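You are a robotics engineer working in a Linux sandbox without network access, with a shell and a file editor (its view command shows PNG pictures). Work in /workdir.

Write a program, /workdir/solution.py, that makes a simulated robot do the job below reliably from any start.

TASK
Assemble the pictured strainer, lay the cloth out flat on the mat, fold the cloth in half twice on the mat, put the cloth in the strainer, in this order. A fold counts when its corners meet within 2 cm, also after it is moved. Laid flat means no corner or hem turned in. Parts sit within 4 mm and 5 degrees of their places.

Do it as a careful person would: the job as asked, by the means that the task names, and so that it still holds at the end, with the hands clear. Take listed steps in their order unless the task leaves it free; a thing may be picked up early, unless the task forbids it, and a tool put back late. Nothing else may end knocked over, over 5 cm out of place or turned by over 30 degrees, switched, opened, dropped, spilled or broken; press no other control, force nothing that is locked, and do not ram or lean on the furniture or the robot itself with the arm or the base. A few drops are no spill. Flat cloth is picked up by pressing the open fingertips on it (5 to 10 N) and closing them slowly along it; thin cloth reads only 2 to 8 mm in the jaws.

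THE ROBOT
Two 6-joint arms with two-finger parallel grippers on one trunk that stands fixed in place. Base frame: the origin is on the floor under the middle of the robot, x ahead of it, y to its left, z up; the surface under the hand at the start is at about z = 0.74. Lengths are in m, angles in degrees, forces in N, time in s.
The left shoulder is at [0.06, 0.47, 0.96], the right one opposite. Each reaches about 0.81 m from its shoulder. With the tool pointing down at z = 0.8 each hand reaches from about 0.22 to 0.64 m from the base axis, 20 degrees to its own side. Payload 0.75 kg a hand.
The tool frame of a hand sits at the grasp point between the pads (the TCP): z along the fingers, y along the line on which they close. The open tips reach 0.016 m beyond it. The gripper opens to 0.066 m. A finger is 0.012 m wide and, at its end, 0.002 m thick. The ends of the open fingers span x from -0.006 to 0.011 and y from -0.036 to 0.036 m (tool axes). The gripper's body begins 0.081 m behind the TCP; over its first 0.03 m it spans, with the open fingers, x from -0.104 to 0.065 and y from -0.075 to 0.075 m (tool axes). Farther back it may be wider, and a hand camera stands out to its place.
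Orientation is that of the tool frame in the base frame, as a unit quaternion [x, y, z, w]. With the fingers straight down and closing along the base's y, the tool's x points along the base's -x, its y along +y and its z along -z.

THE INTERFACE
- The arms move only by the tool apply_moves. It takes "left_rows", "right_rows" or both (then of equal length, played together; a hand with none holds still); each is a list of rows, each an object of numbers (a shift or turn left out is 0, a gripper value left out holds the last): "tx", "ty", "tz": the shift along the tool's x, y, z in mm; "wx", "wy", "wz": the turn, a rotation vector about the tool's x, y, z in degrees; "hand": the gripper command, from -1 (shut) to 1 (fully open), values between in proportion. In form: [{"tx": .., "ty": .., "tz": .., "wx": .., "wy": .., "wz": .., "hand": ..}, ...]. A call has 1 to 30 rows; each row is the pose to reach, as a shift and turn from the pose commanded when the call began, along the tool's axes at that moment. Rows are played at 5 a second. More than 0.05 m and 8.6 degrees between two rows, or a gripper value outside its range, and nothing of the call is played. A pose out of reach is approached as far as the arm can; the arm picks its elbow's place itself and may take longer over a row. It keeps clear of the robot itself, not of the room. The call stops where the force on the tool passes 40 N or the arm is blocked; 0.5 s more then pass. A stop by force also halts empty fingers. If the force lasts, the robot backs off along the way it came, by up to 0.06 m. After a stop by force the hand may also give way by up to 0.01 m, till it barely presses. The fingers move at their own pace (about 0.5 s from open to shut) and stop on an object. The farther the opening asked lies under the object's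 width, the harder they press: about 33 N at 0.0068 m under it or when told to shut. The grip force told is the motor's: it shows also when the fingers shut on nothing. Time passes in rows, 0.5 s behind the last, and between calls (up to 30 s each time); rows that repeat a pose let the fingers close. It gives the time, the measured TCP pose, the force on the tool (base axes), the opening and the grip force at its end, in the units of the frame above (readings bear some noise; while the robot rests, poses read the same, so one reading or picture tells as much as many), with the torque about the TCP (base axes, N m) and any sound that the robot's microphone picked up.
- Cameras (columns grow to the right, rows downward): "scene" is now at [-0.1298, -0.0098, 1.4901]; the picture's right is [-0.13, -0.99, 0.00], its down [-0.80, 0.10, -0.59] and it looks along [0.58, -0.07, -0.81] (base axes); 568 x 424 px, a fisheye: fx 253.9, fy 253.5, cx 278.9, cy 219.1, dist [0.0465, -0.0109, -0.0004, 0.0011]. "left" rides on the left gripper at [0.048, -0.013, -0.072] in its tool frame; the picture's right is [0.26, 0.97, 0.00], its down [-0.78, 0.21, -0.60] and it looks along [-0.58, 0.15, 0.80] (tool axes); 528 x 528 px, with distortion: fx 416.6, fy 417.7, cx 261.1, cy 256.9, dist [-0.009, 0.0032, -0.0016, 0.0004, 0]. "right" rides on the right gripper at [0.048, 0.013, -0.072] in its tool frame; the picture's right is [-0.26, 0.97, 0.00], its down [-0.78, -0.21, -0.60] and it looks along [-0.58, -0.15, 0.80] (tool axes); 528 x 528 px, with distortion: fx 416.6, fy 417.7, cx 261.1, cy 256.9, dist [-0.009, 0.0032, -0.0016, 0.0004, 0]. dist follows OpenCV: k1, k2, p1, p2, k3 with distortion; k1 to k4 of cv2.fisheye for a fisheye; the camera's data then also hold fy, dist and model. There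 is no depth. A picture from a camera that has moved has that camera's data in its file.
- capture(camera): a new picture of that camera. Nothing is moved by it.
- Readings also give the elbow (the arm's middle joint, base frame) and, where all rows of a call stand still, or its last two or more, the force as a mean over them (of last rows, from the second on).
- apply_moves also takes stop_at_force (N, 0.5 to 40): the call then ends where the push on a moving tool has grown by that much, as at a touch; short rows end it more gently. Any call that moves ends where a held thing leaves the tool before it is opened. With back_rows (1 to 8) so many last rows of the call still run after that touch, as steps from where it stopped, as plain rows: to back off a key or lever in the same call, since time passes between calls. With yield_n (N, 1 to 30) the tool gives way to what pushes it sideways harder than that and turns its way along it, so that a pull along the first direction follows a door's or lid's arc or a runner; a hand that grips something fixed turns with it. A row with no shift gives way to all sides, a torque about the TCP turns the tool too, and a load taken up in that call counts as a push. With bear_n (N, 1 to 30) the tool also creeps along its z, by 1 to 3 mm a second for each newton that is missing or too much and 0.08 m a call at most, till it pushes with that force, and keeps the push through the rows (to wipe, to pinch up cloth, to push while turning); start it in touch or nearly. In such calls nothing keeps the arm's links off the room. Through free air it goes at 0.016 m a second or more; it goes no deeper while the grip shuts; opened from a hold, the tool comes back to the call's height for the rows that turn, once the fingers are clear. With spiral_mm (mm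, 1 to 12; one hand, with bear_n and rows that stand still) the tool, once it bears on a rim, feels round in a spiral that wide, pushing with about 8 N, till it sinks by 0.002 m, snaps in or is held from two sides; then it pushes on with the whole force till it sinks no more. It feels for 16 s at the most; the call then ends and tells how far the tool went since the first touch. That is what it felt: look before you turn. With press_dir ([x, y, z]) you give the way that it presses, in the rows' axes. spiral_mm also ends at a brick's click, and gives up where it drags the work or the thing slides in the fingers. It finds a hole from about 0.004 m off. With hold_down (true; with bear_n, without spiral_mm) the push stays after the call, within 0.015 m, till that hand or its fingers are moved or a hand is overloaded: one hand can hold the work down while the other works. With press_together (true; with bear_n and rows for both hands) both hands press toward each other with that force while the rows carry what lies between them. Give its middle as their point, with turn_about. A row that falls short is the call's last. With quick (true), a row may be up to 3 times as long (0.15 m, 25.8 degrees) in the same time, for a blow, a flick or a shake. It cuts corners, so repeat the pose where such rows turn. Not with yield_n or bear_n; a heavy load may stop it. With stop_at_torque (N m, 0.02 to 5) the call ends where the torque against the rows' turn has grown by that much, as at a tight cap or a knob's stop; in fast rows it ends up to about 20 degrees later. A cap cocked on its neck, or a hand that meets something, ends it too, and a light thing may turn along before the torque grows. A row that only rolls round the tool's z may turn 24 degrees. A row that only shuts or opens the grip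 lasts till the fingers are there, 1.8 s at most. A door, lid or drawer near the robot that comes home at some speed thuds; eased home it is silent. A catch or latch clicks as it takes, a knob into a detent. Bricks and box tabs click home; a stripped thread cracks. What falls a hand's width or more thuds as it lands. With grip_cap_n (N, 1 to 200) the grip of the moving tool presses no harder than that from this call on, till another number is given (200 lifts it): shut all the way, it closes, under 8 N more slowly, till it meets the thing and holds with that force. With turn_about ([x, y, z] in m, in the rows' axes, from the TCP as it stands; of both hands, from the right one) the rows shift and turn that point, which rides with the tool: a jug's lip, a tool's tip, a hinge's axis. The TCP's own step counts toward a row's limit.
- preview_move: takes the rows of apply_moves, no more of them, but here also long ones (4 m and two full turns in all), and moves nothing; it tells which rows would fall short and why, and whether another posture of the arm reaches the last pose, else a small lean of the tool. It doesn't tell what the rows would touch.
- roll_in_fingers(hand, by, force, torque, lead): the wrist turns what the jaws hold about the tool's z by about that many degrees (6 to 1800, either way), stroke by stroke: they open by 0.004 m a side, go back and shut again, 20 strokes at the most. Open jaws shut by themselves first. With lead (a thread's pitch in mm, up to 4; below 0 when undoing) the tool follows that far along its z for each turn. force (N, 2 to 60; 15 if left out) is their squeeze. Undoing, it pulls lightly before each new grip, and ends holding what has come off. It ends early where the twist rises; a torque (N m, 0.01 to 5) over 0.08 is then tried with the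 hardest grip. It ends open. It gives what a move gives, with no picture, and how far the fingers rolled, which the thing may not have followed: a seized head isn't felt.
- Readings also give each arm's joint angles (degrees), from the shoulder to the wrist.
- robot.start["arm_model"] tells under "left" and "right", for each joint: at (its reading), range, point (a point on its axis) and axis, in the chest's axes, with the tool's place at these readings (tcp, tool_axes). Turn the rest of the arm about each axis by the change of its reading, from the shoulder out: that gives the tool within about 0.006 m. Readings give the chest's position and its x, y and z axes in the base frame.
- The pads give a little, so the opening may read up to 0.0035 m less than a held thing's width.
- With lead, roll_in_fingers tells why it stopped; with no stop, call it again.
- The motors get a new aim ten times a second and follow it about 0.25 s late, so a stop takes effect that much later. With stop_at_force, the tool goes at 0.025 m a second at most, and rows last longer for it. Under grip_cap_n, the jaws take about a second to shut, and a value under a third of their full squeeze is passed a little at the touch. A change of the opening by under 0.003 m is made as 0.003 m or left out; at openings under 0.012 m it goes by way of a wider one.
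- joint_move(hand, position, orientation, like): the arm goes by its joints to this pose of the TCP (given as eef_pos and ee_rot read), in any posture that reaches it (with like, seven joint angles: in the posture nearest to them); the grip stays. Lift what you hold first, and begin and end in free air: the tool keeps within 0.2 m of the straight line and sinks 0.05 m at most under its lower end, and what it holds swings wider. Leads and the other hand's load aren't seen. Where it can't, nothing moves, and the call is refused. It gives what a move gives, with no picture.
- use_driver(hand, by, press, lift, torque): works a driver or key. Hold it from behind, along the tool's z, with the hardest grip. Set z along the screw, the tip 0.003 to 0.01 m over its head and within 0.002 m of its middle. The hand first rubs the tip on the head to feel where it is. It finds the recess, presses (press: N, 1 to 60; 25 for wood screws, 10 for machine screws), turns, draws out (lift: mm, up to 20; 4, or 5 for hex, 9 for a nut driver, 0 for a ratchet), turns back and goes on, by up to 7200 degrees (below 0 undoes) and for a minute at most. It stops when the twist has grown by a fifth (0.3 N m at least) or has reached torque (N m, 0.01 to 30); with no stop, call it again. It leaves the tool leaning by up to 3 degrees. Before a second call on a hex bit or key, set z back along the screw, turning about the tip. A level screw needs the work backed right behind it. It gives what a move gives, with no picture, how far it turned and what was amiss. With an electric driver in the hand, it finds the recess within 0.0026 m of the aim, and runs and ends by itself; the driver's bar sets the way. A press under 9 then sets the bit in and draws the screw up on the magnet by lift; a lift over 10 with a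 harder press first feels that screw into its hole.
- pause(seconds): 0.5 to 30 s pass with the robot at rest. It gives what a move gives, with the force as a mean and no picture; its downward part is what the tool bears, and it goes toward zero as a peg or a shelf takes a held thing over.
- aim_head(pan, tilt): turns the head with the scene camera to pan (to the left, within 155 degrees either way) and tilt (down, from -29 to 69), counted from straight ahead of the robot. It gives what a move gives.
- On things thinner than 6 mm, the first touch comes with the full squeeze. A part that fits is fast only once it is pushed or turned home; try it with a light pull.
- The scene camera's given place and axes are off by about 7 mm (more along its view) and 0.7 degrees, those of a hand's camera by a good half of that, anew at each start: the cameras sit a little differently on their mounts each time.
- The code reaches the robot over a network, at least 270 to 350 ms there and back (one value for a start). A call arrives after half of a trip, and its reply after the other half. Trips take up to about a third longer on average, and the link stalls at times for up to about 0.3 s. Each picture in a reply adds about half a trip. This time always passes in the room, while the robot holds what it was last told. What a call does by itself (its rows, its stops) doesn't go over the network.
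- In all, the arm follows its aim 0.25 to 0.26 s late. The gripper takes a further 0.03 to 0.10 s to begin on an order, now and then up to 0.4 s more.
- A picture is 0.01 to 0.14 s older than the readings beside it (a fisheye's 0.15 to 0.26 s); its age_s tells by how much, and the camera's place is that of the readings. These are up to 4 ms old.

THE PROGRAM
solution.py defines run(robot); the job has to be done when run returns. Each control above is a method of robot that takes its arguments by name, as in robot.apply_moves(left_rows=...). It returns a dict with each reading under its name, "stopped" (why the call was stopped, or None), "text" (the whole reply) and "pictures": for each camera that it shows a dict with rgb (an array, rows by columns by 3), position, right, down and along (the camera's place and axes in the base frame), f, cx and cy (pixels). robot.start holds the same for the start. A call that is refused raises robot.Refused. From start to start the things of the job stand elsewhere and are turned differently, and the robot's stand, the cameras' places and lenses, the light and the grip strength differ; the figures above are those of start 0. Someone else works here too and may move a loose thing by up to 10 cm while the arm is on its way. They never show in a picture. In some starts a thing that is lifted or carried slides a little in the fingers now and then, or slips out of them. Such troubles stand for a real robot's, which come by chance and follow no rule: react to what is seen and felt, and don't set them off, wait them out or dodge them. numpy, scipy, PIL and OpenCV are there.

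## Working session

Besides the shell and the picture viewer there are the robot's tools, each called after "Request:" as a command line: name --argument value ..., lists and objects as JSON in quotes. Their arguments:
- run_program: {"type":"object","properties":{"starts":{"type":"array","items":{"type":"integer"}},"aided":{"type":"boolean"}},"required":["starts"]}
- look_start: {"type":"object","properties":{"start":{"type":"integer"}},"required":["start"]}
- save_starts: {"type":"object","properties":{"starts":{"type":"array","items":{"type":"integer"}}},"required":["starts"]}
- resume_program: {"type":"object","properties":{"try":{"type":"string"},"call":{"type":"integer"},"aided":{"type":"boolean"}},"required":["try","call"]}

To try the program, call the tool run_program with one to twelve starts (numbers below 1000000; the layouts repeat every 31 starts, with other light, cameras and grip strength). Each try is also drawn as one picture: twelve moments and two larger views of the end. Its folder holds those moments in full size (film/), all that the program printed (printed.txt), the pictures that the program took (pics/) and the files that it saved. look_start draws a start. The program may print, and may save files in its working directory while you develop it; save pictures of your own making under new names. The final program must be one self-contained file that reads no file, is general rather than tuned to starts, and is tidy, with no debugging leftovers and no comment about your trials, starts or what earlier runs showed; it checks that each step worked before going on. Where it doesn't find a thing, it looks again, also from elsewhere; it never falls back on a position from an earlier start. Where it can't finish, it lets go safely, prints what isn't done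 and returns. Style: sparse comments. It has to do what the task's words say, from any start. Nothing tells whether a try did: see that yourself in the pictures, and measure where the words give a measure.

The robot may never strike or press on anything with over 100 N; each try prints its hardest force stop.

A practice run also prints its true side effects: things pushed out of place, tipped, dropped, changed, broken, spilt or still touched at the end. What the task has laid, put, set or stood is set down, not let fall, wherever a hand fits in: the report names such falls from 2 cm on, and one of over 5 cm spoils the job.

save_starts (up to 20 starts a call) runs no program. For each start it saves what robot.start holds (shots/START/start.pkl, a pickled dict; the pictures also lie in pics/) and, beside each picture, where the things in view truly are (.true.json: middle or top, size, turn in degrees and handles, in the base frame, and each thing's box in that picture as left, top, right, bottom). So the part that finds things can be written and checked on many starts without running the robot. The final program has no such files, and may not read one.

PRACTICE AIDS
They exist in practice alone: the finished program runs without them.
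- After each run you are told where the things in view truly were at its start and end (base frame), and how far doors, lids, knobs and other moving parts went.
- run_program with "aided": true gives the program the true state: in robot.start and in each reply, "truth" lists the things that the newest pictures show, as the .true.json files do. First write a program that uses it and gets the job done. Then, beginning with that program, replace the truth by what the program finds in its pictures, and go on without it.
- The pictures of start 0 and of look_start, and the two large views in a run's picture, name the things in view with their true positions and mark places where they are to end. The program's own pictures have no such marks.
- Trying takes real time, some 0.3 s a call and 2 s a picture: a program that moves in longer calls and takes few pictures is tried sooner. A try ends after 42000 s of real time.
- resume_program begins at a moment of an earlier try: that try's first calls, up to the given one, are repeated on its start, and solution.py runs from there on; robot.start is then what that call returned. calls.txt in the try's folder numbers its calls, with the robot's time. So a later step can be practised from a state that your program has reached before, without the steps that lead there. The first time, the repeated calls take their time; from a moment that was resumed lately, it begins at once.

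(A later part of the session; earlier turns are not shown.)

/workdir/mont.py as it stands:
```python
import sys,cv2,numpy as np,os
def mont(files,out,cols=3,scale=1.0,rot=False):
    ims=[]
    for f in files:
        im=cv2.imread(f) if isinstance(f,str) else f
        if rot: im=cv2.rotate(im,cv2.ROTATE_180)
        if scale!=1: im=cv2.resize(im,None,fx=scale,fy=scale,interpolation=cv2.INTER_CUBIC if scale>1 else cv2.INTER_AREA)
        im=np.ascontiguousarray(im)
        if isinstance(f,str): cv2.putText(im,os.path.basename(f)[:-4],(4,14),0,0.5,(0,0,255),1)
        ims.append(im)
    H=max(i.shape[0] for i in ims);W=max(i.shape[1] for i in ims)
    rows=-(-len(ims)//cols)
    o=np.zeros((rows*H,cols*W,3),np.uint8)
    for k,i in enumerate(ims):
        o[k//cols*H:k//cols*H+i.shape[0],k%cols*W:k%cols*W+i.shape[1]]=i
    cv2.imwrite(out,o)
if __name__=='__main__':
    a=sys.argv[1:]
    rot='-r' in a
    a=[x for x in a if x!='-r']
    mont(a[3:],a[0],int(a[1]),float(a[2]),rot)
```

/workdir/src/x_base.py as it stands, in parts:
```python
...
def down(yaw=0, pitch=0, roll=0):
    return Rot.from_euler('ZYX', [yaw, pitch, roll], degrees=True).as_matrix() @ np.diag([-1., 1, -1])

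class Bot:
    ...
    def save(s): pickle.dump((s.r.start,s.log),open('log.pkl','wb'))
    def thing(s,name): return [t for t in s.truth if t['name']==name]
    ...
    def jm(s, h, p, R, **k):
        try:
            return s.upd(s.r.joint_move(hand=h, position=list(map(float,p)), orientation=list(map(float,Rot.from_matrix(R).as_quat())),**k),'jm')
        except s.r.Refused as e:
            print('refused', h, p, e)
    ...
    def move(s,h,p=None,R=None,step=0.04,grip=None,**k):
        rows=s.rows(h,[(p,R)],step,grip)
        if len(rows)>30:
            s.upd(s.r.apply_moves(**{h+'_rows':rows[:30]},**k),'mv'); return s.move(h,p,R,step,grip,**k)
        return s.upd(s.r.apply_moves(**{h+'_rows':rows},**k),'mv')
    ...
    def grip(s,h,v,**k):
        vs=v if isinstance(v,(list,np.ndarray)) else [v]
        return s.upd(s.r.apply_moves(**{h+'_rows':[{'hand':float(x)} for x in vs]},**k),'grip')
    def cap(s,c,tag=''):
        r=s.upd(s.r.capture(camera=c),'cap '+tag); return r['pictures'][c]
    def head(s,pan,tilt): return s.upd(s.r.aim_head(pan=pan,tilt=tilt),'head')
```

View /workdir/v/a.png

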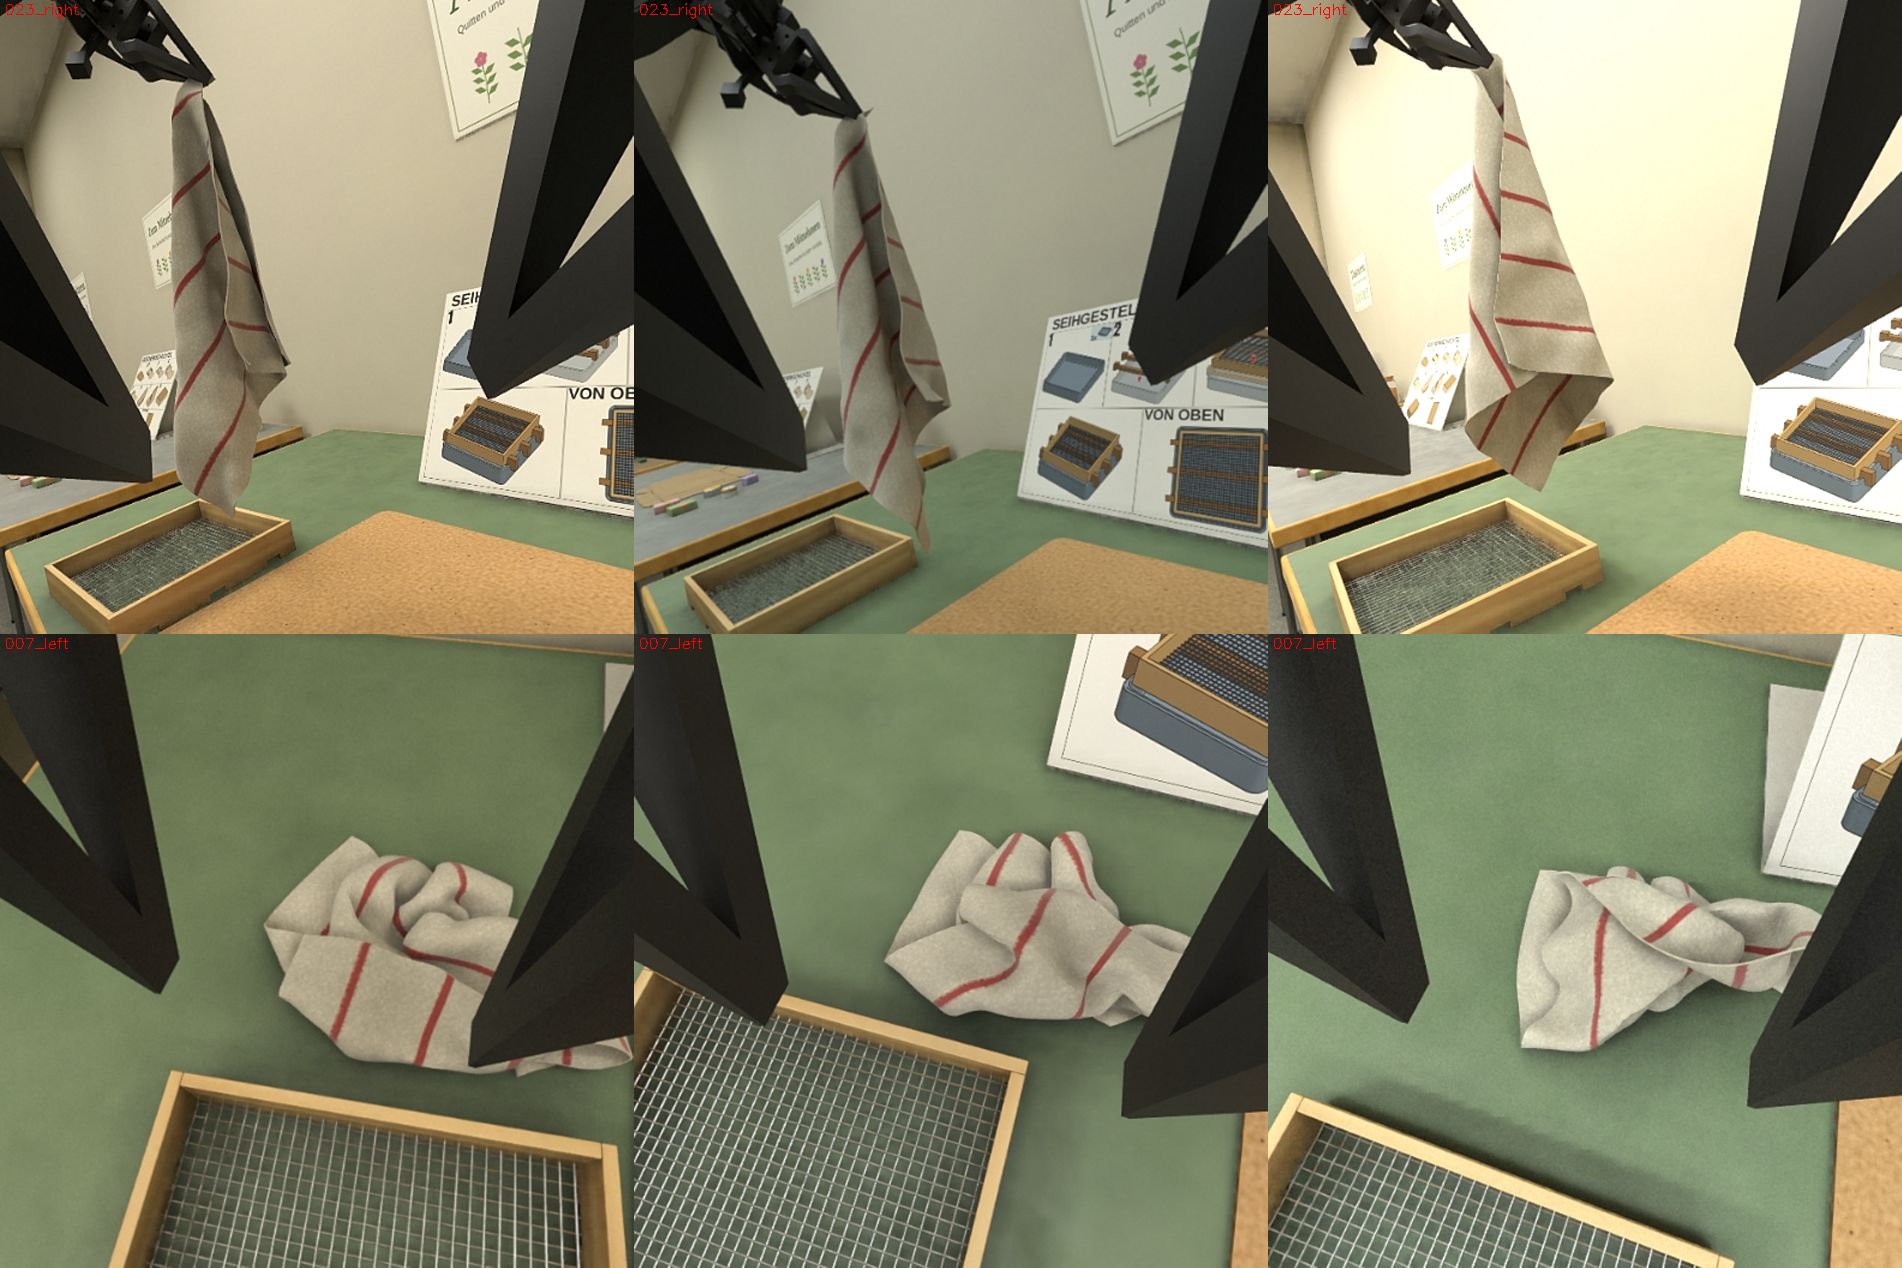

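```bash
cd /workdir; cat src/x_base.py > solution.py; cat >> solution.py <<'E'

def run(robot):
    b=Bot(robot)
    rng=np.random.default_rng(1)
    b.head(0,50)
    b.jm('left',[0.25,0.6,1.0],down())
    b.jm('right',[0.25,-0.6,1.0],down())
    b.cap('scene')
    m=np.array(b.thing('mat')[0]['top']); d=np.array(b.thing('stoneware dish')[0]['centre']); s=np.array(b.thing('strainer')[0]['centre'])
    for h,sg in (('right',-1),('left',1)):
        o=d if h=='right' else s
        for v in (1,0.6,0.2,-0.2,-0.6,-1):
            b.grip(h,[v,v]); b.cap(h,'fingers')
        b.grip(h,[1,1])
        n=0
        while n<22:
            tgt=np.array([rng.uniform(0.33,0.55), m[1]+sg*rng.uniform(0.05,0.25),0.744])
            az=np.degrees(np.arctan2(tgt[1]-sg*0.47,tgt[0]-0.06))
            yaw=az+rng.uniform(-60,60); pitch=rng.uniform(-30,30); roll=rng.uniform(-15,15)
            R=down(yaw,pitch,roll)
            al=R@np.array([-0.58,-sg*-0.15,0.80]); 
            p=tgt-al*rng.uniform(0.12,0.28)
            if p[2]<0.84: continue
            w=p-R[:,2]*0.2
            if not 0.3<np.linalg.norm(w-[0.06,sg*0.47,0.96])<0.58: continue
            if n%2==0:
                if b.jm(h,p,R) is None: continue
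            else: b.move(h,p,R)
            b.cap(h,'cal'); n+=1
        b.jm(h,[0.25,sg*0.6,1.0],down())
    b.jm('right',[0.30,d[1]+0.23,0.80],down(-50,-20)); b.cap('right','side')
    b.jm('right',[d[0],d[1]+0.10,0.84],down(0,25)); b.cap('right','side')
    b.jm('right',[d[0]+0.02,d[1]+0.04,0.82],down(90,-20)); b.cap('right','side')
    b.jm('right',[d[0]+0.06,d[1]+0.04,0.85],down(0,-20)); b.cap('right','side')
    b.jm('right',[0.25,-0.6,1.0],down())
    b.jm('left',[s[0],s[1]-0.22,0.79],down(90,-10)); b.cap('left','side')
    b.jm('left',[s[0],s[1]-0.22,0.95],down(90,-10))
    b.jm('left',[s[0]-0.2,s[1],0.85],down(0,-10))
    b.jm('left',[s[0]-0.2,s[1],0.78],down(0,-20)); b.cap('left','side')
    b.save()
E
```

```text
(no output)
```

Request:
run_program --starts '[0,1,4]' --aided true

```text
start 0: the program ran to its end; ended at 171 s after 135 calls; force stops 0; side effects: none; picture: runs/005_start0/film.png
truly, at the start (base frame, m): bearer rail middle [0.568, -0.399, 0.757], turned -91.0 degrees; bearer rail middle [0.756, -0.447, 0.757], turned -93.0 degrees; bearer rail middle [0.659, -0.173, 0.757], turned -86.0 degrees; strainer middle [0.387, 0.274, 0.758], turned -86.0 degrees; cloth middle [0.605, 0.208, 0.757], its own corners [[0.647, 0.301, 0.741], [0.632, 0.202, 0.741], [0.604, 0.084, 0.748], [0.618, 0.283, 0.747]], 27% lying open; mat top [0.453, -0.05, 0.744], turned 90.0 degrees; strain sieve top [0.387, 0.274, 0.751], turned -86.0 degrees; stoneware dish middle [0.398, -0.375, 0.765], turned -90.0 degrees
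truly, at the end (base frame, m): bearer rail middle [0.568, -0.399, 0.757], turned -91.0 degrees; bearer rail middle [0.756, -0.447, 0.757], turned -93.0 degrees; bearer rail middle [0.659, -0.173, 0.757], turned -86.0 degrees; strainer middle [0.387, 0.274, 0.758], turned -86.0 degrees; cloth middle [0.605, 0.208, 0.757], its own corners [[0.647, 0.301, 0.741], [0.632, 0.202, 0.741], [0.604, 0.084, 0.748], [0.618, 0.283, 0.747]], 27% lying open; mat top [0.453, -0.05, 0.744], turned 90.0 degrees; strain sieve top [0.387, 0.274, 0.751], turned -86.0 degrees; stoneware dish middle [0.398, -0.375, 0.765], turned -90.0 degrees
refused left [np.float64(0.187), np.float64(0.274), 0.78] it found no way there; nothing moved

start 1: the program crashed; ended at 7 s after 4 calls; force stops 0; side effects: none; picture: runs/005_start1/film.png
truly, at the start (base frame, m): bearer rail middle [0.558, -0.252, 0.757], turned -96.0 degrees; bearer rail middle [0.716, -0.315, 0.757], turned -87.0 degrees; bearer rail middle [0.633, -0.25, 0.757], turned -81.0 degrees; strainer middle [0.381, 0.395, 0.758], turned -84.0 degrees; cloth middle [0.584, 0.402, 0.755], its own corners [[0.677, 0.468, 0.742], [0.644, 0.372, 0.741], [0.53, 0.336, 0.741], [0.572, 0.469, 0.774]], 31% lying open; mat top [0.453, 0.1, 0.744], turned 90.0 degrees; strain sieve top [0.381, 0.395, 0.751], turned -84.0 degrees
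truly, at the end (base frame, m): bearer rail middle [0.558, -0.252, 0.757], turned -96.0 degrees; bearer rail middle [0.716, -0.315, 0.757], turned -87.0 degrees; bearer rail middle [0.633, -0.25, 0.757], turned -81.0 degrees; strainer middle [0.381, 0.395, 0.758], turned -84.0 degrees; cloth middle [0.584, 0.402, 0.755], its own corners [[0.677, 0.468, 0.742], [0.644, 0.372, 0.741], [0.53, 0.336, 0.741], [0.572, 0.469, 0.774]], 31% lying open; mat top [0.453, 0.1, 0.744], turned 90.0 degrees; strain sieve top [0.381, 0.395, 0.751], turned -84.0 degrees
Traceback (most recent call last):
  File "solution.py", line 72, in run
    m=np.array(b.thing('mat')[0]['top']); d=np.array(b.thing('stoneware dish')[0]['centre']); s=np.array(b.thing('strainer')[0]['centre'])
                                                     ~~~~~~~~~~~~~~~~~~~~~~~~~^^^
IndexError: list index out of range

start 4: the program ran to its end; ended at 163 s after 135 calls; force stops 0; side effects: none; picture: runs/005_start4/film.png
truly, at the start (base frame, m): bearer rail middle [0.549, -0.298, 0.757], turned -89.0 degrees; bearer rail middle [0.6, -0.284, 0.757], turned -87.0 degrees; bearer rail middle [0.706, -0.346, 0.757], turned -76.0 degrees; strainer middle [0.381, 0.453, 0.758], turned 7.0 degrees; cloth middle [0.604, 0.359, 0.758], its own corners [[0.682, 0.435, 0.741], [0.678, 0.334, 0.741], [0.567, 0.3, 0.741], [0.618, 0.408, 0.765]], 28% lying open; mat top [0.453, 0.05, 0.744], turned 90.0 degrees; strain sieve top [0.381, 0.453, 0.751], turned 7.0 degrees; stoneware dish middle [0.398, -0.275, 0.765], turned -90.0 degrees; leaflet middle [0.728, 0.028, 0.873], turned -90.0 degrees
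truly, at the end (base frame, m): bearer rail middle [0.549, -0.298, 0.757], turned -89.0 degrees; bearer rail middle [0.6, -0.284, 0.757], turned -87.0 degrees; bearer rail middle [0.706, -0.346, 0.757], turned -76.0 degrees; strainer middle [0.381, 0.453, 0.758], turned 7.0 degrees; cloth middle [0.604, 0.359, 0.758], its own corners [[0.682, 0.435, 0.741], [0.678, 0.334, 0.741], [0.567, 0.3, 0.741], [0.618, 0.408, 0.765]], 28% lying open; mat top [0.453, 0.05, 0.744], turned 90.0 degrees; strain sieve top [0.381, 0.453, 0.751], turned 7.0 degrees; leaflet middle [0.728, 0.028, 0.873], turned -90.0 degrees; stoneware dish middle [0.398, -0.275, 0.765], turned -90.0 degrees
refused left [np.float64(0.181), np.float64(0.453), 0.85] it found no way there; nothing moved
refused left [np.float64(0.181), np.float64(0.453), 0.78] it found no way there; nothing moved
```

```bash
cd /workdir; d=runs/005_start0; python3 mont.py v/a.png 3 1.2 -r $(ls $d/pics/*.png | tail -n 6) 
```

```text
(no output)
```

View /workdir/v/a.png

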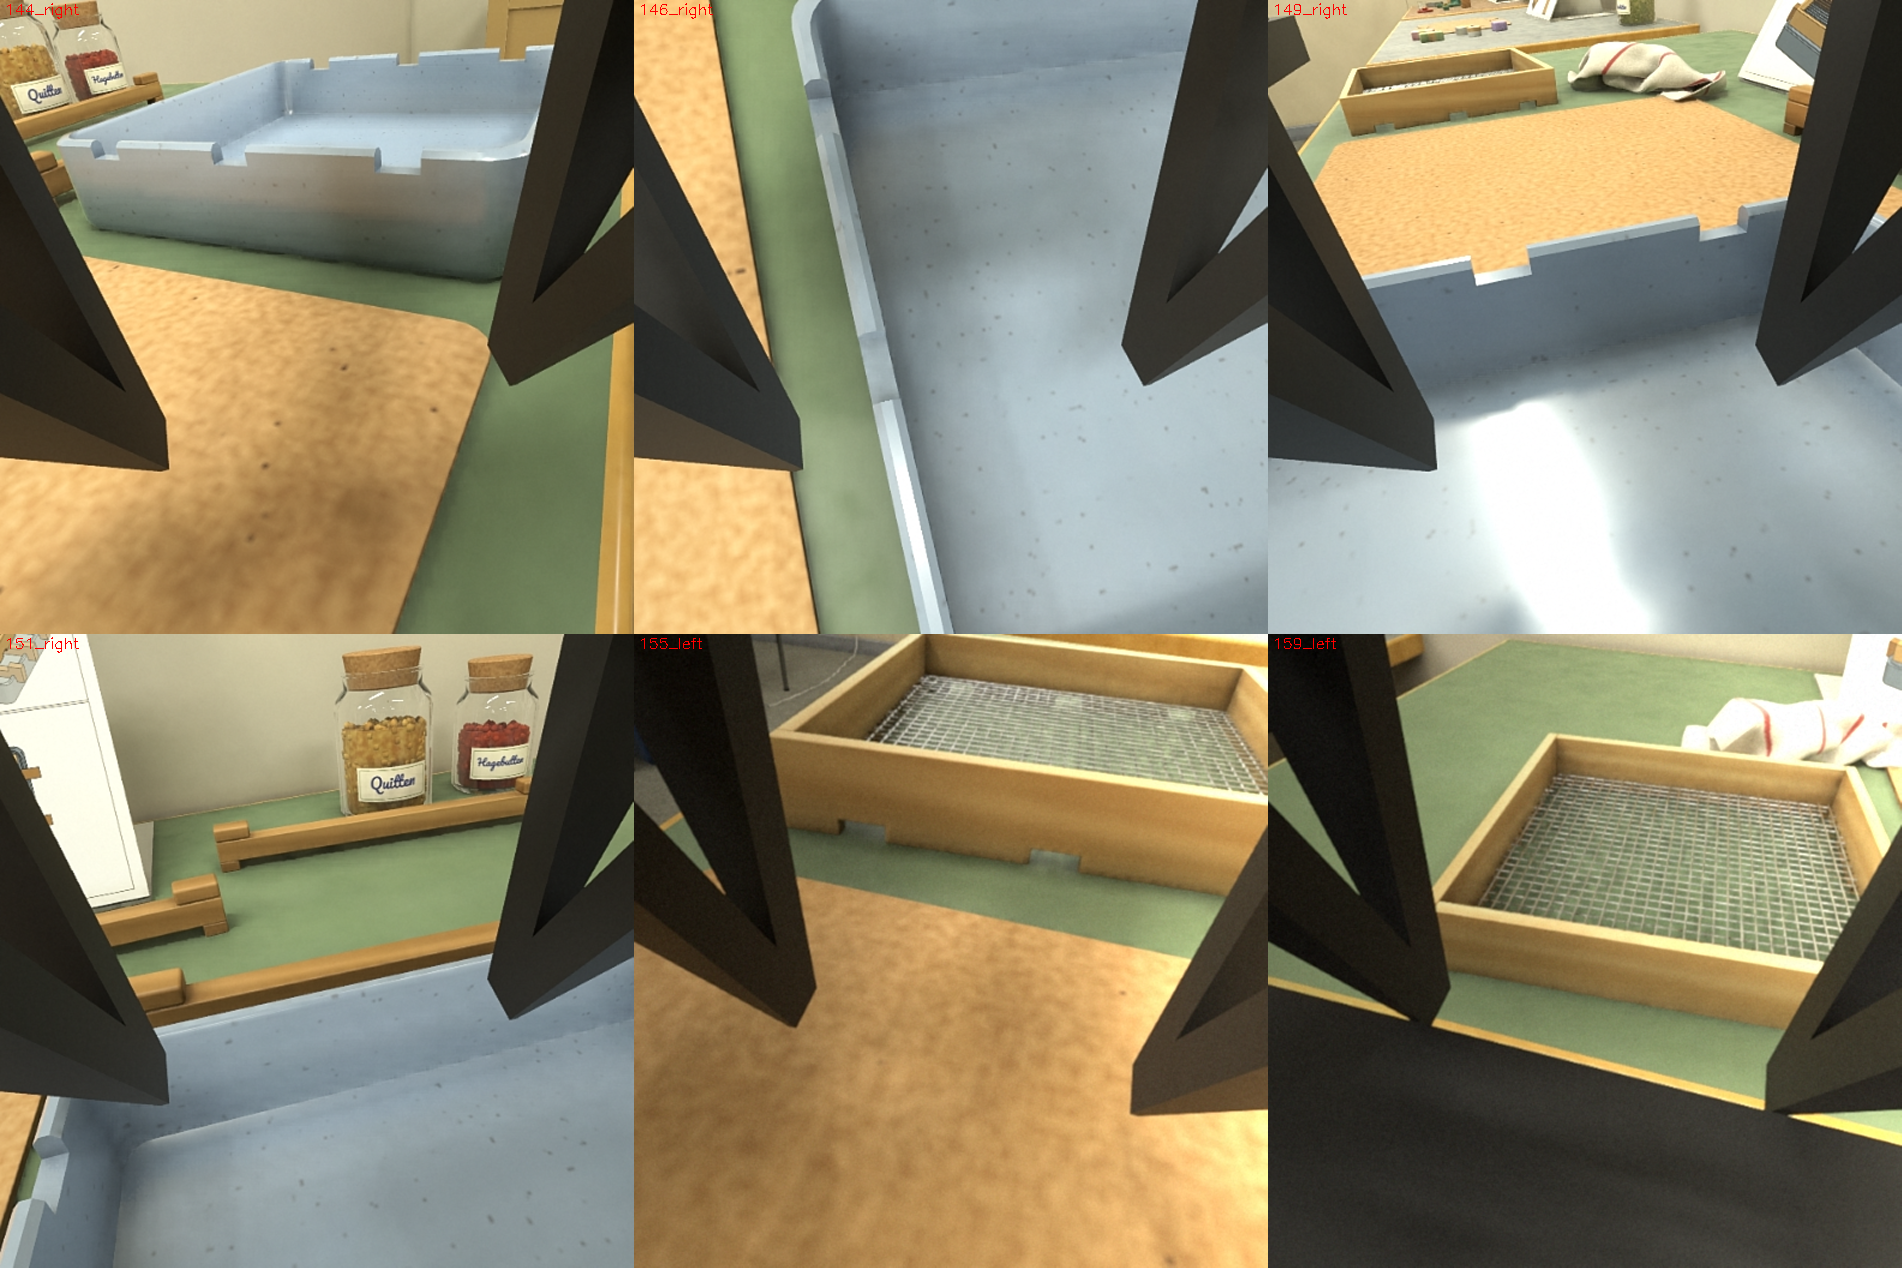

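```bash
cd /workdir; cat > geo.py <<'E'
import numpy as np, cv2, pickle
from scipy.spatial.transform import Rotation as Rot
class Cam:
    def __init__(s,p):
        s.rgb=p['rgb']; s.p=np.array(p['position'],float)
        U,_,V=np.linalg.svd(np.array([p['right'],p['down'],p['along']],float).T); s.R=U@V
        s.f=np.array([p['f'],p.get('fy',p['f'])]); s.c=np.array([p['cx'],p['cy']]); s.d=np.array(p['dist']); s.fish=p['model']=='fisheye'
    def proj(s,P,p=None,R=None):
        p=s.p if p is None else p; R=s.R if R is None else R
        X=(np.asarray(P,float)-p)@R; d=s.d
        if s.fish:
            r=np.hypot(X[...,0],X[...,1])+1e-12; t=np.arctan2(r,X[...,2]); t2=t*t
            return X[...,:2]*(t*(1+t2*(d[0]+t2*(d[1]+t2*(d[2]+t2*d[3]))))/r)[...,None]*s.f+s.c
        z=np.maximum(X[...,2],1e-3); x=X[...,0]/z; y=X[...,1]/z; r2=np.minimum(x*x+y*y,2); k=1+r2*(d[0]+r2*(d[1]+r2*d[4]))
        return np.stack([x*k+2*d[2]*x*y+d[3]*(r2+2*x*x), y*k+d[2]*(r2+2*y*y)+2*d[3]*x*y],-1)*s.f+s.c
    def rays_c(s,uv):
        uv=np.asarray(uv,float).reshape(-1,1,2); K=np.array([[s.f[0],0,s.c[0]],[0,s.f[1],s.c[1]],[0,0,1]])
        n=(cv2.fisheye.undistortPoints(uv,K,s.d) if s.fish else cv2.undistortPoints(uv,K,s.d)).reshape(-1,2)
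        return np.c_[n,np.ones(len(n))]
    def hit(s,uv,z,p=None,R=None):
        p=s.p if p is None else p; R=s.R if R is None else R
        r=s.rays_c(uv)@R.T; return p+r*((z-p[2])/r[:,2])[:,None]
def rsquare(c,yaw,half,rad,z,n=25):
    pts=[]
    for k in range(4):
        a=np.radians(90*k); Rk=np.array([[np.cos(a),-np.sin(a)],[np.sin(a),np.cos(a)]])
        e=np.c_[np.full(n,half),np.linspace(-half+rad,half-rad,n)]
        t=np.linspace(0,np.pi/2,5)[1:-1]; arc=np.c_[half-rad+rad*np.cos(t),half-rad+rad*np.sin(t)]
        pts.append(np.r_[e,arc]@Rk.T)
    pts=np.concatenate(pts); a=np.radians(yaw)
    pts=pts@np.array([[np.cos(a),np.sin(a)],[-np.sin(a),np.cos(a)]])+c[:2]
    return np.c_[pts,np.full(len(pts),z)]
def load(d):
    st,log=pickle.load(open(d+'/log.pkl','rb')); out=[]; last=st; truth={}
    for tag,r in log:
        if 'time_s' in r: last=r
        for t in r.get('truth') or []: truth[t['name']]=t
        for c,p in r.get('pictures',{}).items(): out.append((tag,c,Cam(p),last))
    return st,out,truth
def draw(im,cam,P,col,**k):
    for u in cam.proj(P,**k):
        if np.all(np.abs(u)<2000): cv2.circle(im,(int(round(u[0]*8)),int(round(u[1]*8))),10,col,-1,cv2.LINE_AA,3)
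E
python3 - <<'E'
from geo import *; from mont import mont
st,out,T=load('runs/005_start0')
ims=[]
for tag,c,cam,last in [o for o in out if 'cal' in o[0]][::4]:
    im=cam.rgb[...,::-1].copy()
    draw(im,cam,rsquare(np.array(T['mat']['top']),0,.175,.015,.744),(255,0,0))
    draw(im,cam,rsquare(np.array(T['stoneware dish']['centre']),0,.12,.02,.79),(0,0,255))
    draw(im,cam,rsquare(np.array(T['strainer']['centre']),T['strainer']['yaw'],.108,.0,.776),(0,0,255))
    ims.append(im)
mont(ims,'v/a.png',4,0.8)
E
```

```text
(no output)
```

View /workdir/v/a.png

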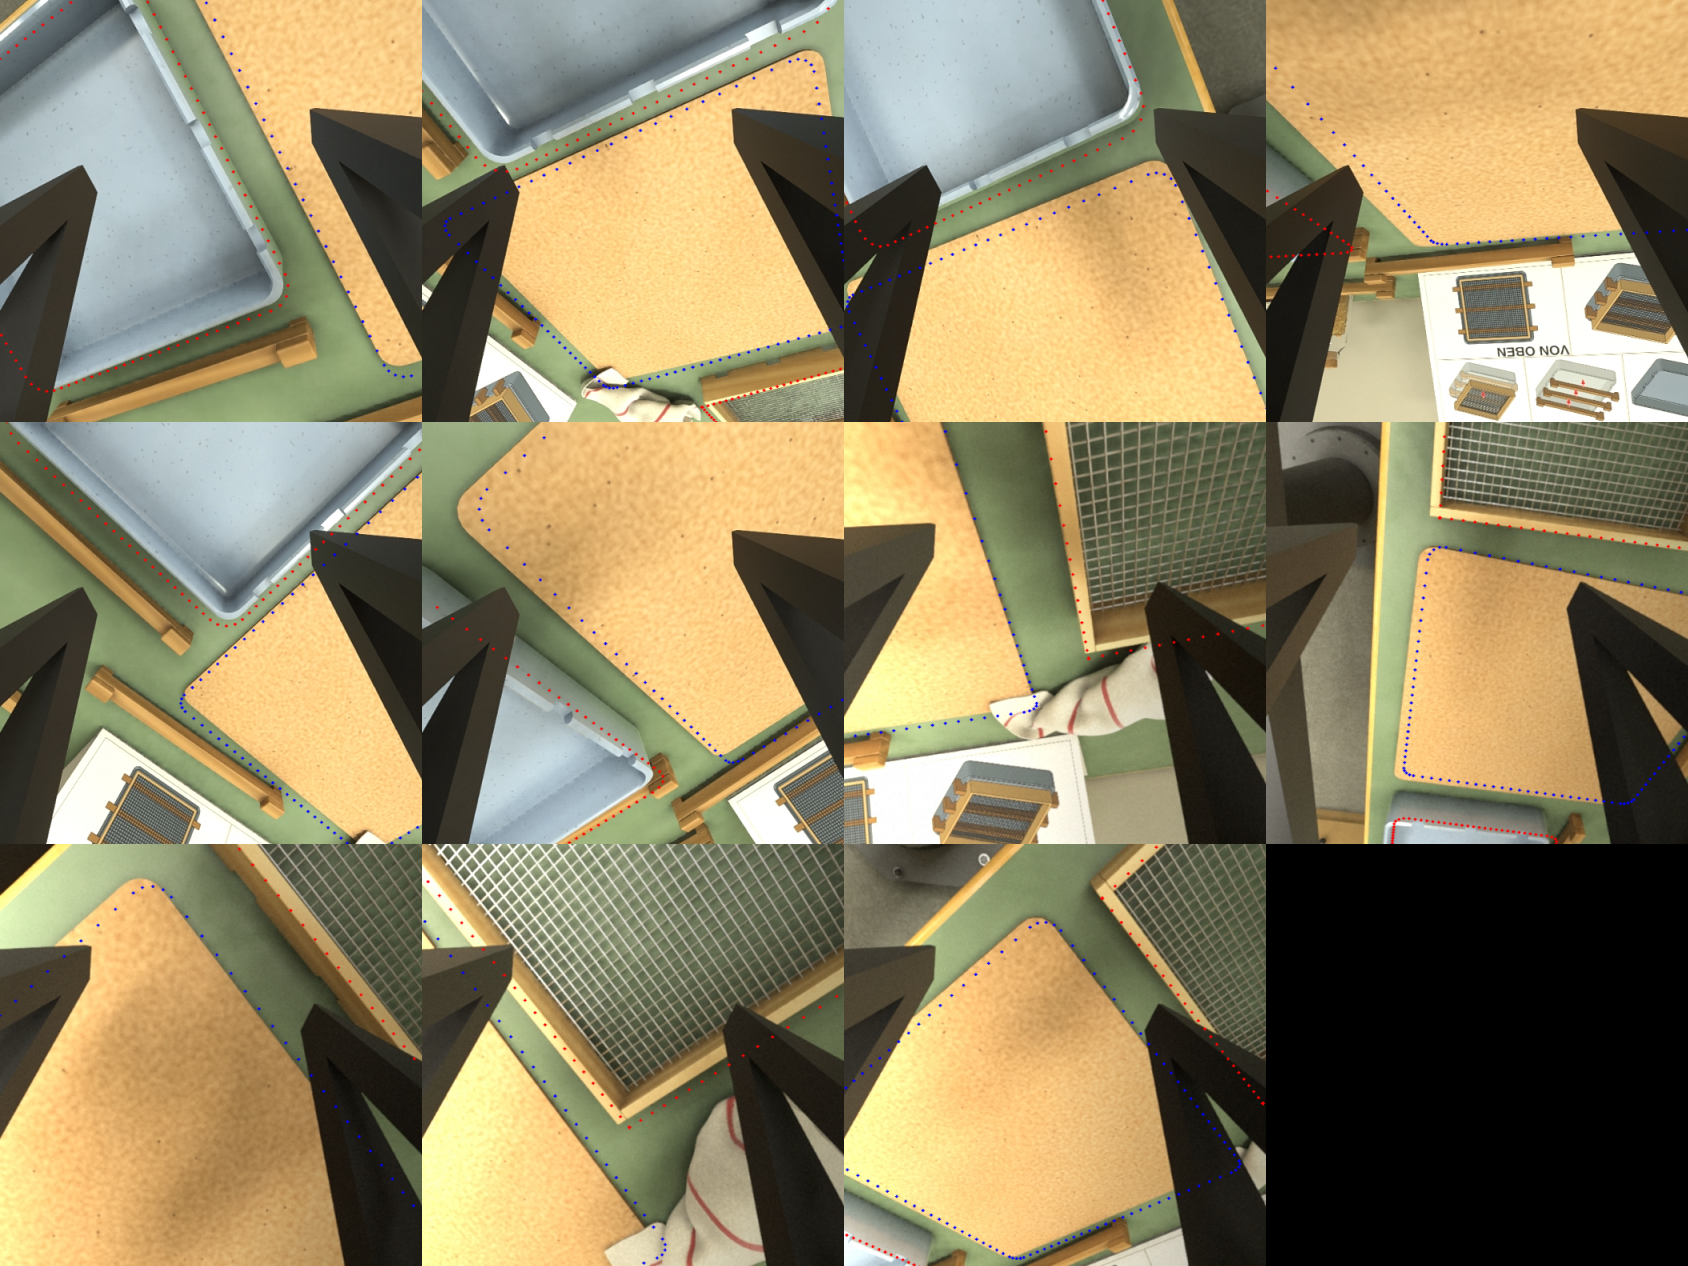

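```bash
cd /workdir; cat > ba.py <<'E'
import sys
from geo import *
from scipy.optimize import least_squares
from scipy.sparse import lil_matrix
from scipy.ndimage import map_coordinates
RES=0.0007
def matmask(rgb):
    f=cv2.GaussianBlur(rgb.astype(np.float32),(0,0),1.5); r,g,b=f[...,0],f[...,1],f[...,2]
    return (r>110)&(r>g*1.02)&(b<0.8*r)
def ortho(cam,mc):
    xs=np.arange(-0.19,0.19,RES); X,Y=np.meshgrid(xs+mc[0],xs+mc[1])
    uv=cam.proj(np.stack([X,Y,np.full_like(X,0.744)],-1)).astype(np.float32)
    g=cv2.remap(cam.rgb[...,1:].mean(-1).astype(np.float32),uv[...,0],uv[...,1],cv2.INTER_CUBIC)
    m=cv2.remap(matmask(cam.rgb).astype(np.uint8),uv[...,0],uv[...,1],cv2.INTER_NEAREST)
    dist=np.sqrt((X-cam.p[0])**2+(Y-cam.p[1])**2+(cam.p[2]-.744)**2)
    q=(cam.p[2]-.744)/dist**2
    m=cv2.erode(m,np.ones((9,9)))*(q>1.3)
    h=cv2.GaussianBlur(g,(0,0),1.3)-cv2.GaussianBlur(g,(0,0),5)
    return (h*m).astype(np.float32),m,q
def edges(cam,mc,rng):
    P=rsquare(mc,0,.175,.015,.744,30); N=np.zeros_like(P); d=P[:,:2]-mc[:2]; keep=np.min(np.abs(d),1)<0.15
    ax=np.argmax(np.abs(d),1); N[np.arange(len(P)),ax]=np.sign(d[np.arange(len(P)),ax])
    keep&=((cam.p-P)*N).sum(1)<0
    P,N=P[keep],N[keep]; u=cam.proj(P); T=np.cross(N,[0,0,1]); t=cam.proj(P+T*1e-3)-u; n=np.c_[t[:,1],-t[:,0]]; n/=np.linalg.norm(n,axis=1)[:,None]+1e-12
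    n*=np.sign(((cam.proj(P+N*1e-3)-u)*n).sum(1))[:,None]
    s=np.arange(-rng-5,rng+5.1,0.5); S=u[:,None]+n[:,None]*s[None,:,None]
    ok=(S.min((1,2))>0)&(S.max((1,2))<527); out=[]
    for i in np.nonzero(ok)[0]:
        c=[map_coordinates(cam.rgb[...,k].astype(float),S[i].T[::-1],order=1) for k in range(3)]
        v=c[0]; g=v[:-4]-v[4:]; j=8+np.argmax(g[8:-8]); 
        if c[0][j+10]<c[1][j+10]*0.97 and c[1][j+10]>50 and c[0][j-6]>c[1][j-6] and g[j]>15:
            w=np.maximum(g[j-3:j+4]-g[j]*.4,0); sj=(w*s[j-1:j+6]).sum()/w.sum()
            out.append((P[i],u[i]+n[i]*sj,n[i]))
    return out
def solve(d):
    st,out,T=load(d); mc=np.array(T['mat']['top']); obs=[o for o in out if 'cal' in o[0]]
    cams=[o[2] for o in obs]; nom=[(c.p.copy(),c.R.copy()) for c in cams]
    for it,(sr,er) in enumerate([(40,25),(25,12),(8,4),(4,3)]):
        O=[ortho(c,mc) for c in cams]; tr=[]; pts=[]; H=22
        for i in range(70,480,28):
            for j in range(70,480,28):
                vs=[k for k,o in enumerate(O) if o[1][i-H:i+H+1,j-H:j+H+1].all()]
                if len(vs)<2: continue
                ref=max(vs,key=lambda k:O[k][2][i,j]); tp=O[ref][0][i-H:i+H+1,j-H:j+H+1]; t=[]
                for k in vs:
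                    r=cv2.matchTemplate(O[k][0][i-H-sr:i+H+sr+1,j-H-sr:j+H+sr+1],tp,cv2.TM_CCOEFF_NORMED)
                    _,mx,_,(a,b)=cv2.minMaxLoc(r)
                    if mx<0.5 or min(a,b)==0 or max(a,b)==2*sr: continue
                    da=(r[b,a-1]-r[b,a+1])/(2*(r[b,a-1]-2*mx+r[b,a+1])); db=(r[b-1,a]-r[b+1,a])/(2*(r[b-1,a]-2*mx+r[b+1,a]))
                    t.append((k,cams[k].proj([mc[0]-.19+(j+a+da-sr)*RES,mc[1]-.19+(i+b+db-sr)*RES,.744])))
                if len(t)>=2:
                    tr+=[(k,len(pts),u) for k,u in t]; pts.append([mc[0]-.19+j*RES,mc[1]-.19+i*RES])
        E=[edges(c,mc,er) for c in cams]; nc=len(cams); pts=np.array(pts)
        by=[(np.array([t[1] for t in tr if t[0]==k],int),np.array([t[2] for t in tr if t[0]==k]).reshape(-1,2)) for k in range(nc)]
        E=[[np.array([e[i] for e in Ek]).reshape(-1,3 if i==0 else 2) for i in range(3)] for Ek in E]
        x=np.concatenate([np.r_[c.p-n[0],Rot.from_matrix(c.R@n[1].T).as_rotvec()] for c,n in zip(cams,nom)]+[pts.ravel()])
        def res(k,xc,P):
            p=nom[k][0]+xc[:3]; R=Rot.from_rotvec(xc[3:]).as_matrix()@nom[k][1]
            a=(cams[k].proj(np.c_[P,np.full(len(P),.744)],p,R)-by[k][1]).ravel()
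            e=((cams[k].proj(E[k][0],p,R)-E[k][1])*E[k][2]).sum(1)
            return np.r_[a,e,xc[:3]/0.03,xc[3:]/0.1]
        for gi in range(12):
            n=len(x); Hs=np.eye(n)*1e-3; g=np.zeros(n); allr=[]
            for k in range(nc):
                xc=x[6*k:6*k+6]; P=x[6*nc:].reshape(-1,2)[by[k][0]]; r=res(k,xc,P); m=len(P)
                J=np.zeros((len(r),6+2*m))
                for a in range(6): J[:,a]=(res(k,xc+np.eye(6)[a]*1e-6,P)-r)/1e-6
                for a in range(2):
                    dr=(res(k,xc,P+np.eye(2)[a]*1e-6)-r)/1e-6
                    for c in range(2): J[2*np.arange(m)+c,6+2*np.arange(m)+a]=dr[c:2*m:2]
                sc=max(0.7,8/(1+gi+3*it)); w=1/(1+(r/sc)**2); w[-6:]=1
                idx=np.r_[6*k+np.arange(6),(6*nc+2*by[k][0][:,None]+np.arange(2)).ravel()].astype(int)
                Hs[np.ix_(idx,idx)]+=J.T@(J*w[:,None]); g[idx]+=J.T@(w*r); allr.append(r[:-6])
            x-=np.linalg.solve(Hs,g)
        for k,c in enumerate(cams): c.p=nom[k][0]+x[6*k:6*k+3]; c.R=Rot.from_rotvec(x[6*k+3:6*k+6]).as_matrix()@nom[k][1]
        print(it,len(pts),len(tr),np.median(np.abs(np.concatenate(allr))))
    C=np.linalg.inv(Hs); resu=[]
    for k,(o,c) in enumerate(zip(obs,cams)):
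        sd=np.sqrt(np.diag(C)[6*k:6*k+6])*0.4
        resu.append(dict(h=o[1],nom=nom[k],true=(c.p,c.R),sd=sd,cov=C[6*k:6*k+6,6*k:6*k+6]*.16,last={a:b for a,b in o[3].items() if a!='pictures'},n=len(by[k][0])))
    pickle.dump((resu,st['arm_model']),open(d+'/ba.pkl','wb'))
    return resu
if __name__=='__main__':
    for d in sys.argv[1:]: solve(d)
E
time python3 ba.py runs/005_start0 runs/005_start4
python3 - <<'E'
from geo import *
np.set_printoptions(suppress=True,linewidth=200,precision=1)
resu,am=pickle.load(open('runs/005_start0/ba.pkl','rb'))
for r in resu[::2]:
    h=r['h']; l=r['last']; p=np.array(l[h+'_eef_pos']); R=Rot.from_quat(l[h+'_ee_rot']).as_matrix()
    D=r['true'][1]@r['nom'][1].T; tcp=r['true'][0]+D@(p-r['nom'][0])
    print(h[0],r['n'],'dTCP',(tcp-p)*1000,'rot(tool)',R.T@Rot.from_matrix(D).as_rotvec(degrees=True),'sd',r['sd'][:3].max().round(4),np.array(l[h+'_joint angles']))
E
```

```text
0 224 2976 0.045272592907366516
1 225 2999 0.024853983734232088
2 225 3001 0.025146430773020256
3 225 3002 0.025076878924551238
0 219 2421 0.05666150603011033
1 224 2714 0.02839439354835349
2 224 2704 0.02527555312465779
3 224 2705 0.025315617981675587
r 4 dTCP [ 3.2  1.2 -9.8] rot(tool) [-1.6 -1.2  0.5] sd 0.0059 [25.7 34.5  0.  71.  13.8 99.3 40.7]
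r 20 dTCP [-2.4  8.9 -1.1] rot(tool) [-0.8 -2.5 -0.3] sd 0.0008 [ 44.2  -3.3   0.  127.1 -17.5  48.5  26.4]
r 120 dTCP [-2.9  4.7 -2.6] rot(tool) [ 2.3 -0.6  0.2] sd 0.0002 [ 29.6  11.7   0.  100.7  -0.6  70.1 -49.4]
r 127 dTCP [-5.   5.5 -6.4] rot(tool) [ 2.3 -0.7  0.9] sd 0.0002 [ 47.5  35.9   0.   65.8  -6.7 102.8 -41.7]
r 100 dTCP [-4.3  5.8 -6.7] rot(tool) [ 1.8 -1.8  0.5] sd 0.0003 [ 52.9  16.9   0.  100.4 -19.   87.  -18.7]
r 76 dTCP [-1.5  5.5 -5.6] rot(tool) [ 0.3 -2.5  0.4] sd 0.0005 [ 40.3   7.6   0.  112.5   8.5  73.9  12.3]
r 64 dTCP [-4.5 10.6 -2. ] rot(tool) [-2.7 -1.2 -0.3] sd 0.0002 [ 63.5  26.2   0.  100.2 -32.7  52.8  80.6]
r 23 dTCP [-2.   3.9 -1. ] rot(tool) [ 1.8 -1.4 -0.2] sd 0.0005 [ 20.    2.5   0.  128.1   4.8  43.2 -37.5]
r 59 dTCP [-1.6  4.3 -4.4] rot(tool) [ 2.1 -1.2  0.7] sd 0.0007 [ 23.4  27.2   0.   67.2  -6.9 101.3 -35.4]
r 14 dTCP [ 0.1  4.2 -5.7] rot(tool) [-0.3 -2.7  0.4] sd 0.0008 [31.  27.5  0.  91.1  7.7 77.7 24. ]
r 60 dTCP [ 0.5  5.6 -0.7] rot(tool) [-2.2 -1.8 -0.3] sd 0.0003 [ 46.3  10.3   0.  116.8   8.   41.9  61.1]
l 43 dTCP [ 2.4 -1.3 -0.5] rot(tool) [-0.8  1.1 -0.7] sd 0.0002 [ 26.7  16.9   0.  101.3   4.5  66.  -74.2]
l 8 dTCP [1.  0.4 0.8] rot(tool) [-0.7 -0.5 -0.4] sd 0.0023 [ 49.   26.    0.   99.3 -17.   49.8  37.3]
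l 98 dTCP [ 2.   0.1 -2.8] rot(tool) [-1.1 -0.4 -0.9] sd 0.0003 [59.2  8.2  0.  99.3 11.2 75.4 19.9]
l 78 dTCP [ 2.6 -2.1 -1.3] rot(tool) [-1.1  0.9 -0.8] sd 0.0003 [ 48.5   9.7   0.   97.3  -0.8  77.3 -45.7]
l 106 dTCP [ 2.1  1.2 -2.7] rot(tool) [-0.9 -0.6 -1. ] sd 0.0002 [57.8 49.1  0.  54.6  2.2 87.1 32.4]
l 52 dTCP [ 3.   0.5 -3. ] rot(tool) [-1.2  0.  -1.3] sd 0.0003 [49.9 48.   0.  57.3  3.9 99.4 -4.5]
l 143 dTCP [ 2.3 -3.4  0.3] rot(tool) [-1.1  0.9 -0.8] sd 0.0003 [ 45.7  19.6   0.   82.3 -19.4  85.3 -49.2]
l 15 dTCP [ 3.1  1.8 -1.2] rot(tool) [-1.1  0.4 -1.1] sd 0.0019 [ 28.9  38.4   0.   70.7   6.3  91.2 -22.8]
l 14 dTCP [-0.6  0.6 -0.5] rot(tool) [ 0.  -0.5 -0. ] sd 0.0004 [ 62.1  30.8   0.   95.  -31.9  45.1  84.5]
l 105 dTCP [ 2.7 -0.1 -1.5] rot(tool) [-1.2 -0.  -0.7] sd 0.0002 [57.1 16.3  0.  98.7  0.5 67.5  3. ]
l 80 dTCP [ 2.9  0.2 -1.4] rot(tool) [-1.2  0.3 -0.7] sd 0.0003 [ 51.3  28.3   0.   93.7  -2.   67.1 -13.2]
real	0m27.918s
user	0m32.434s
sys	0m1.741s
```

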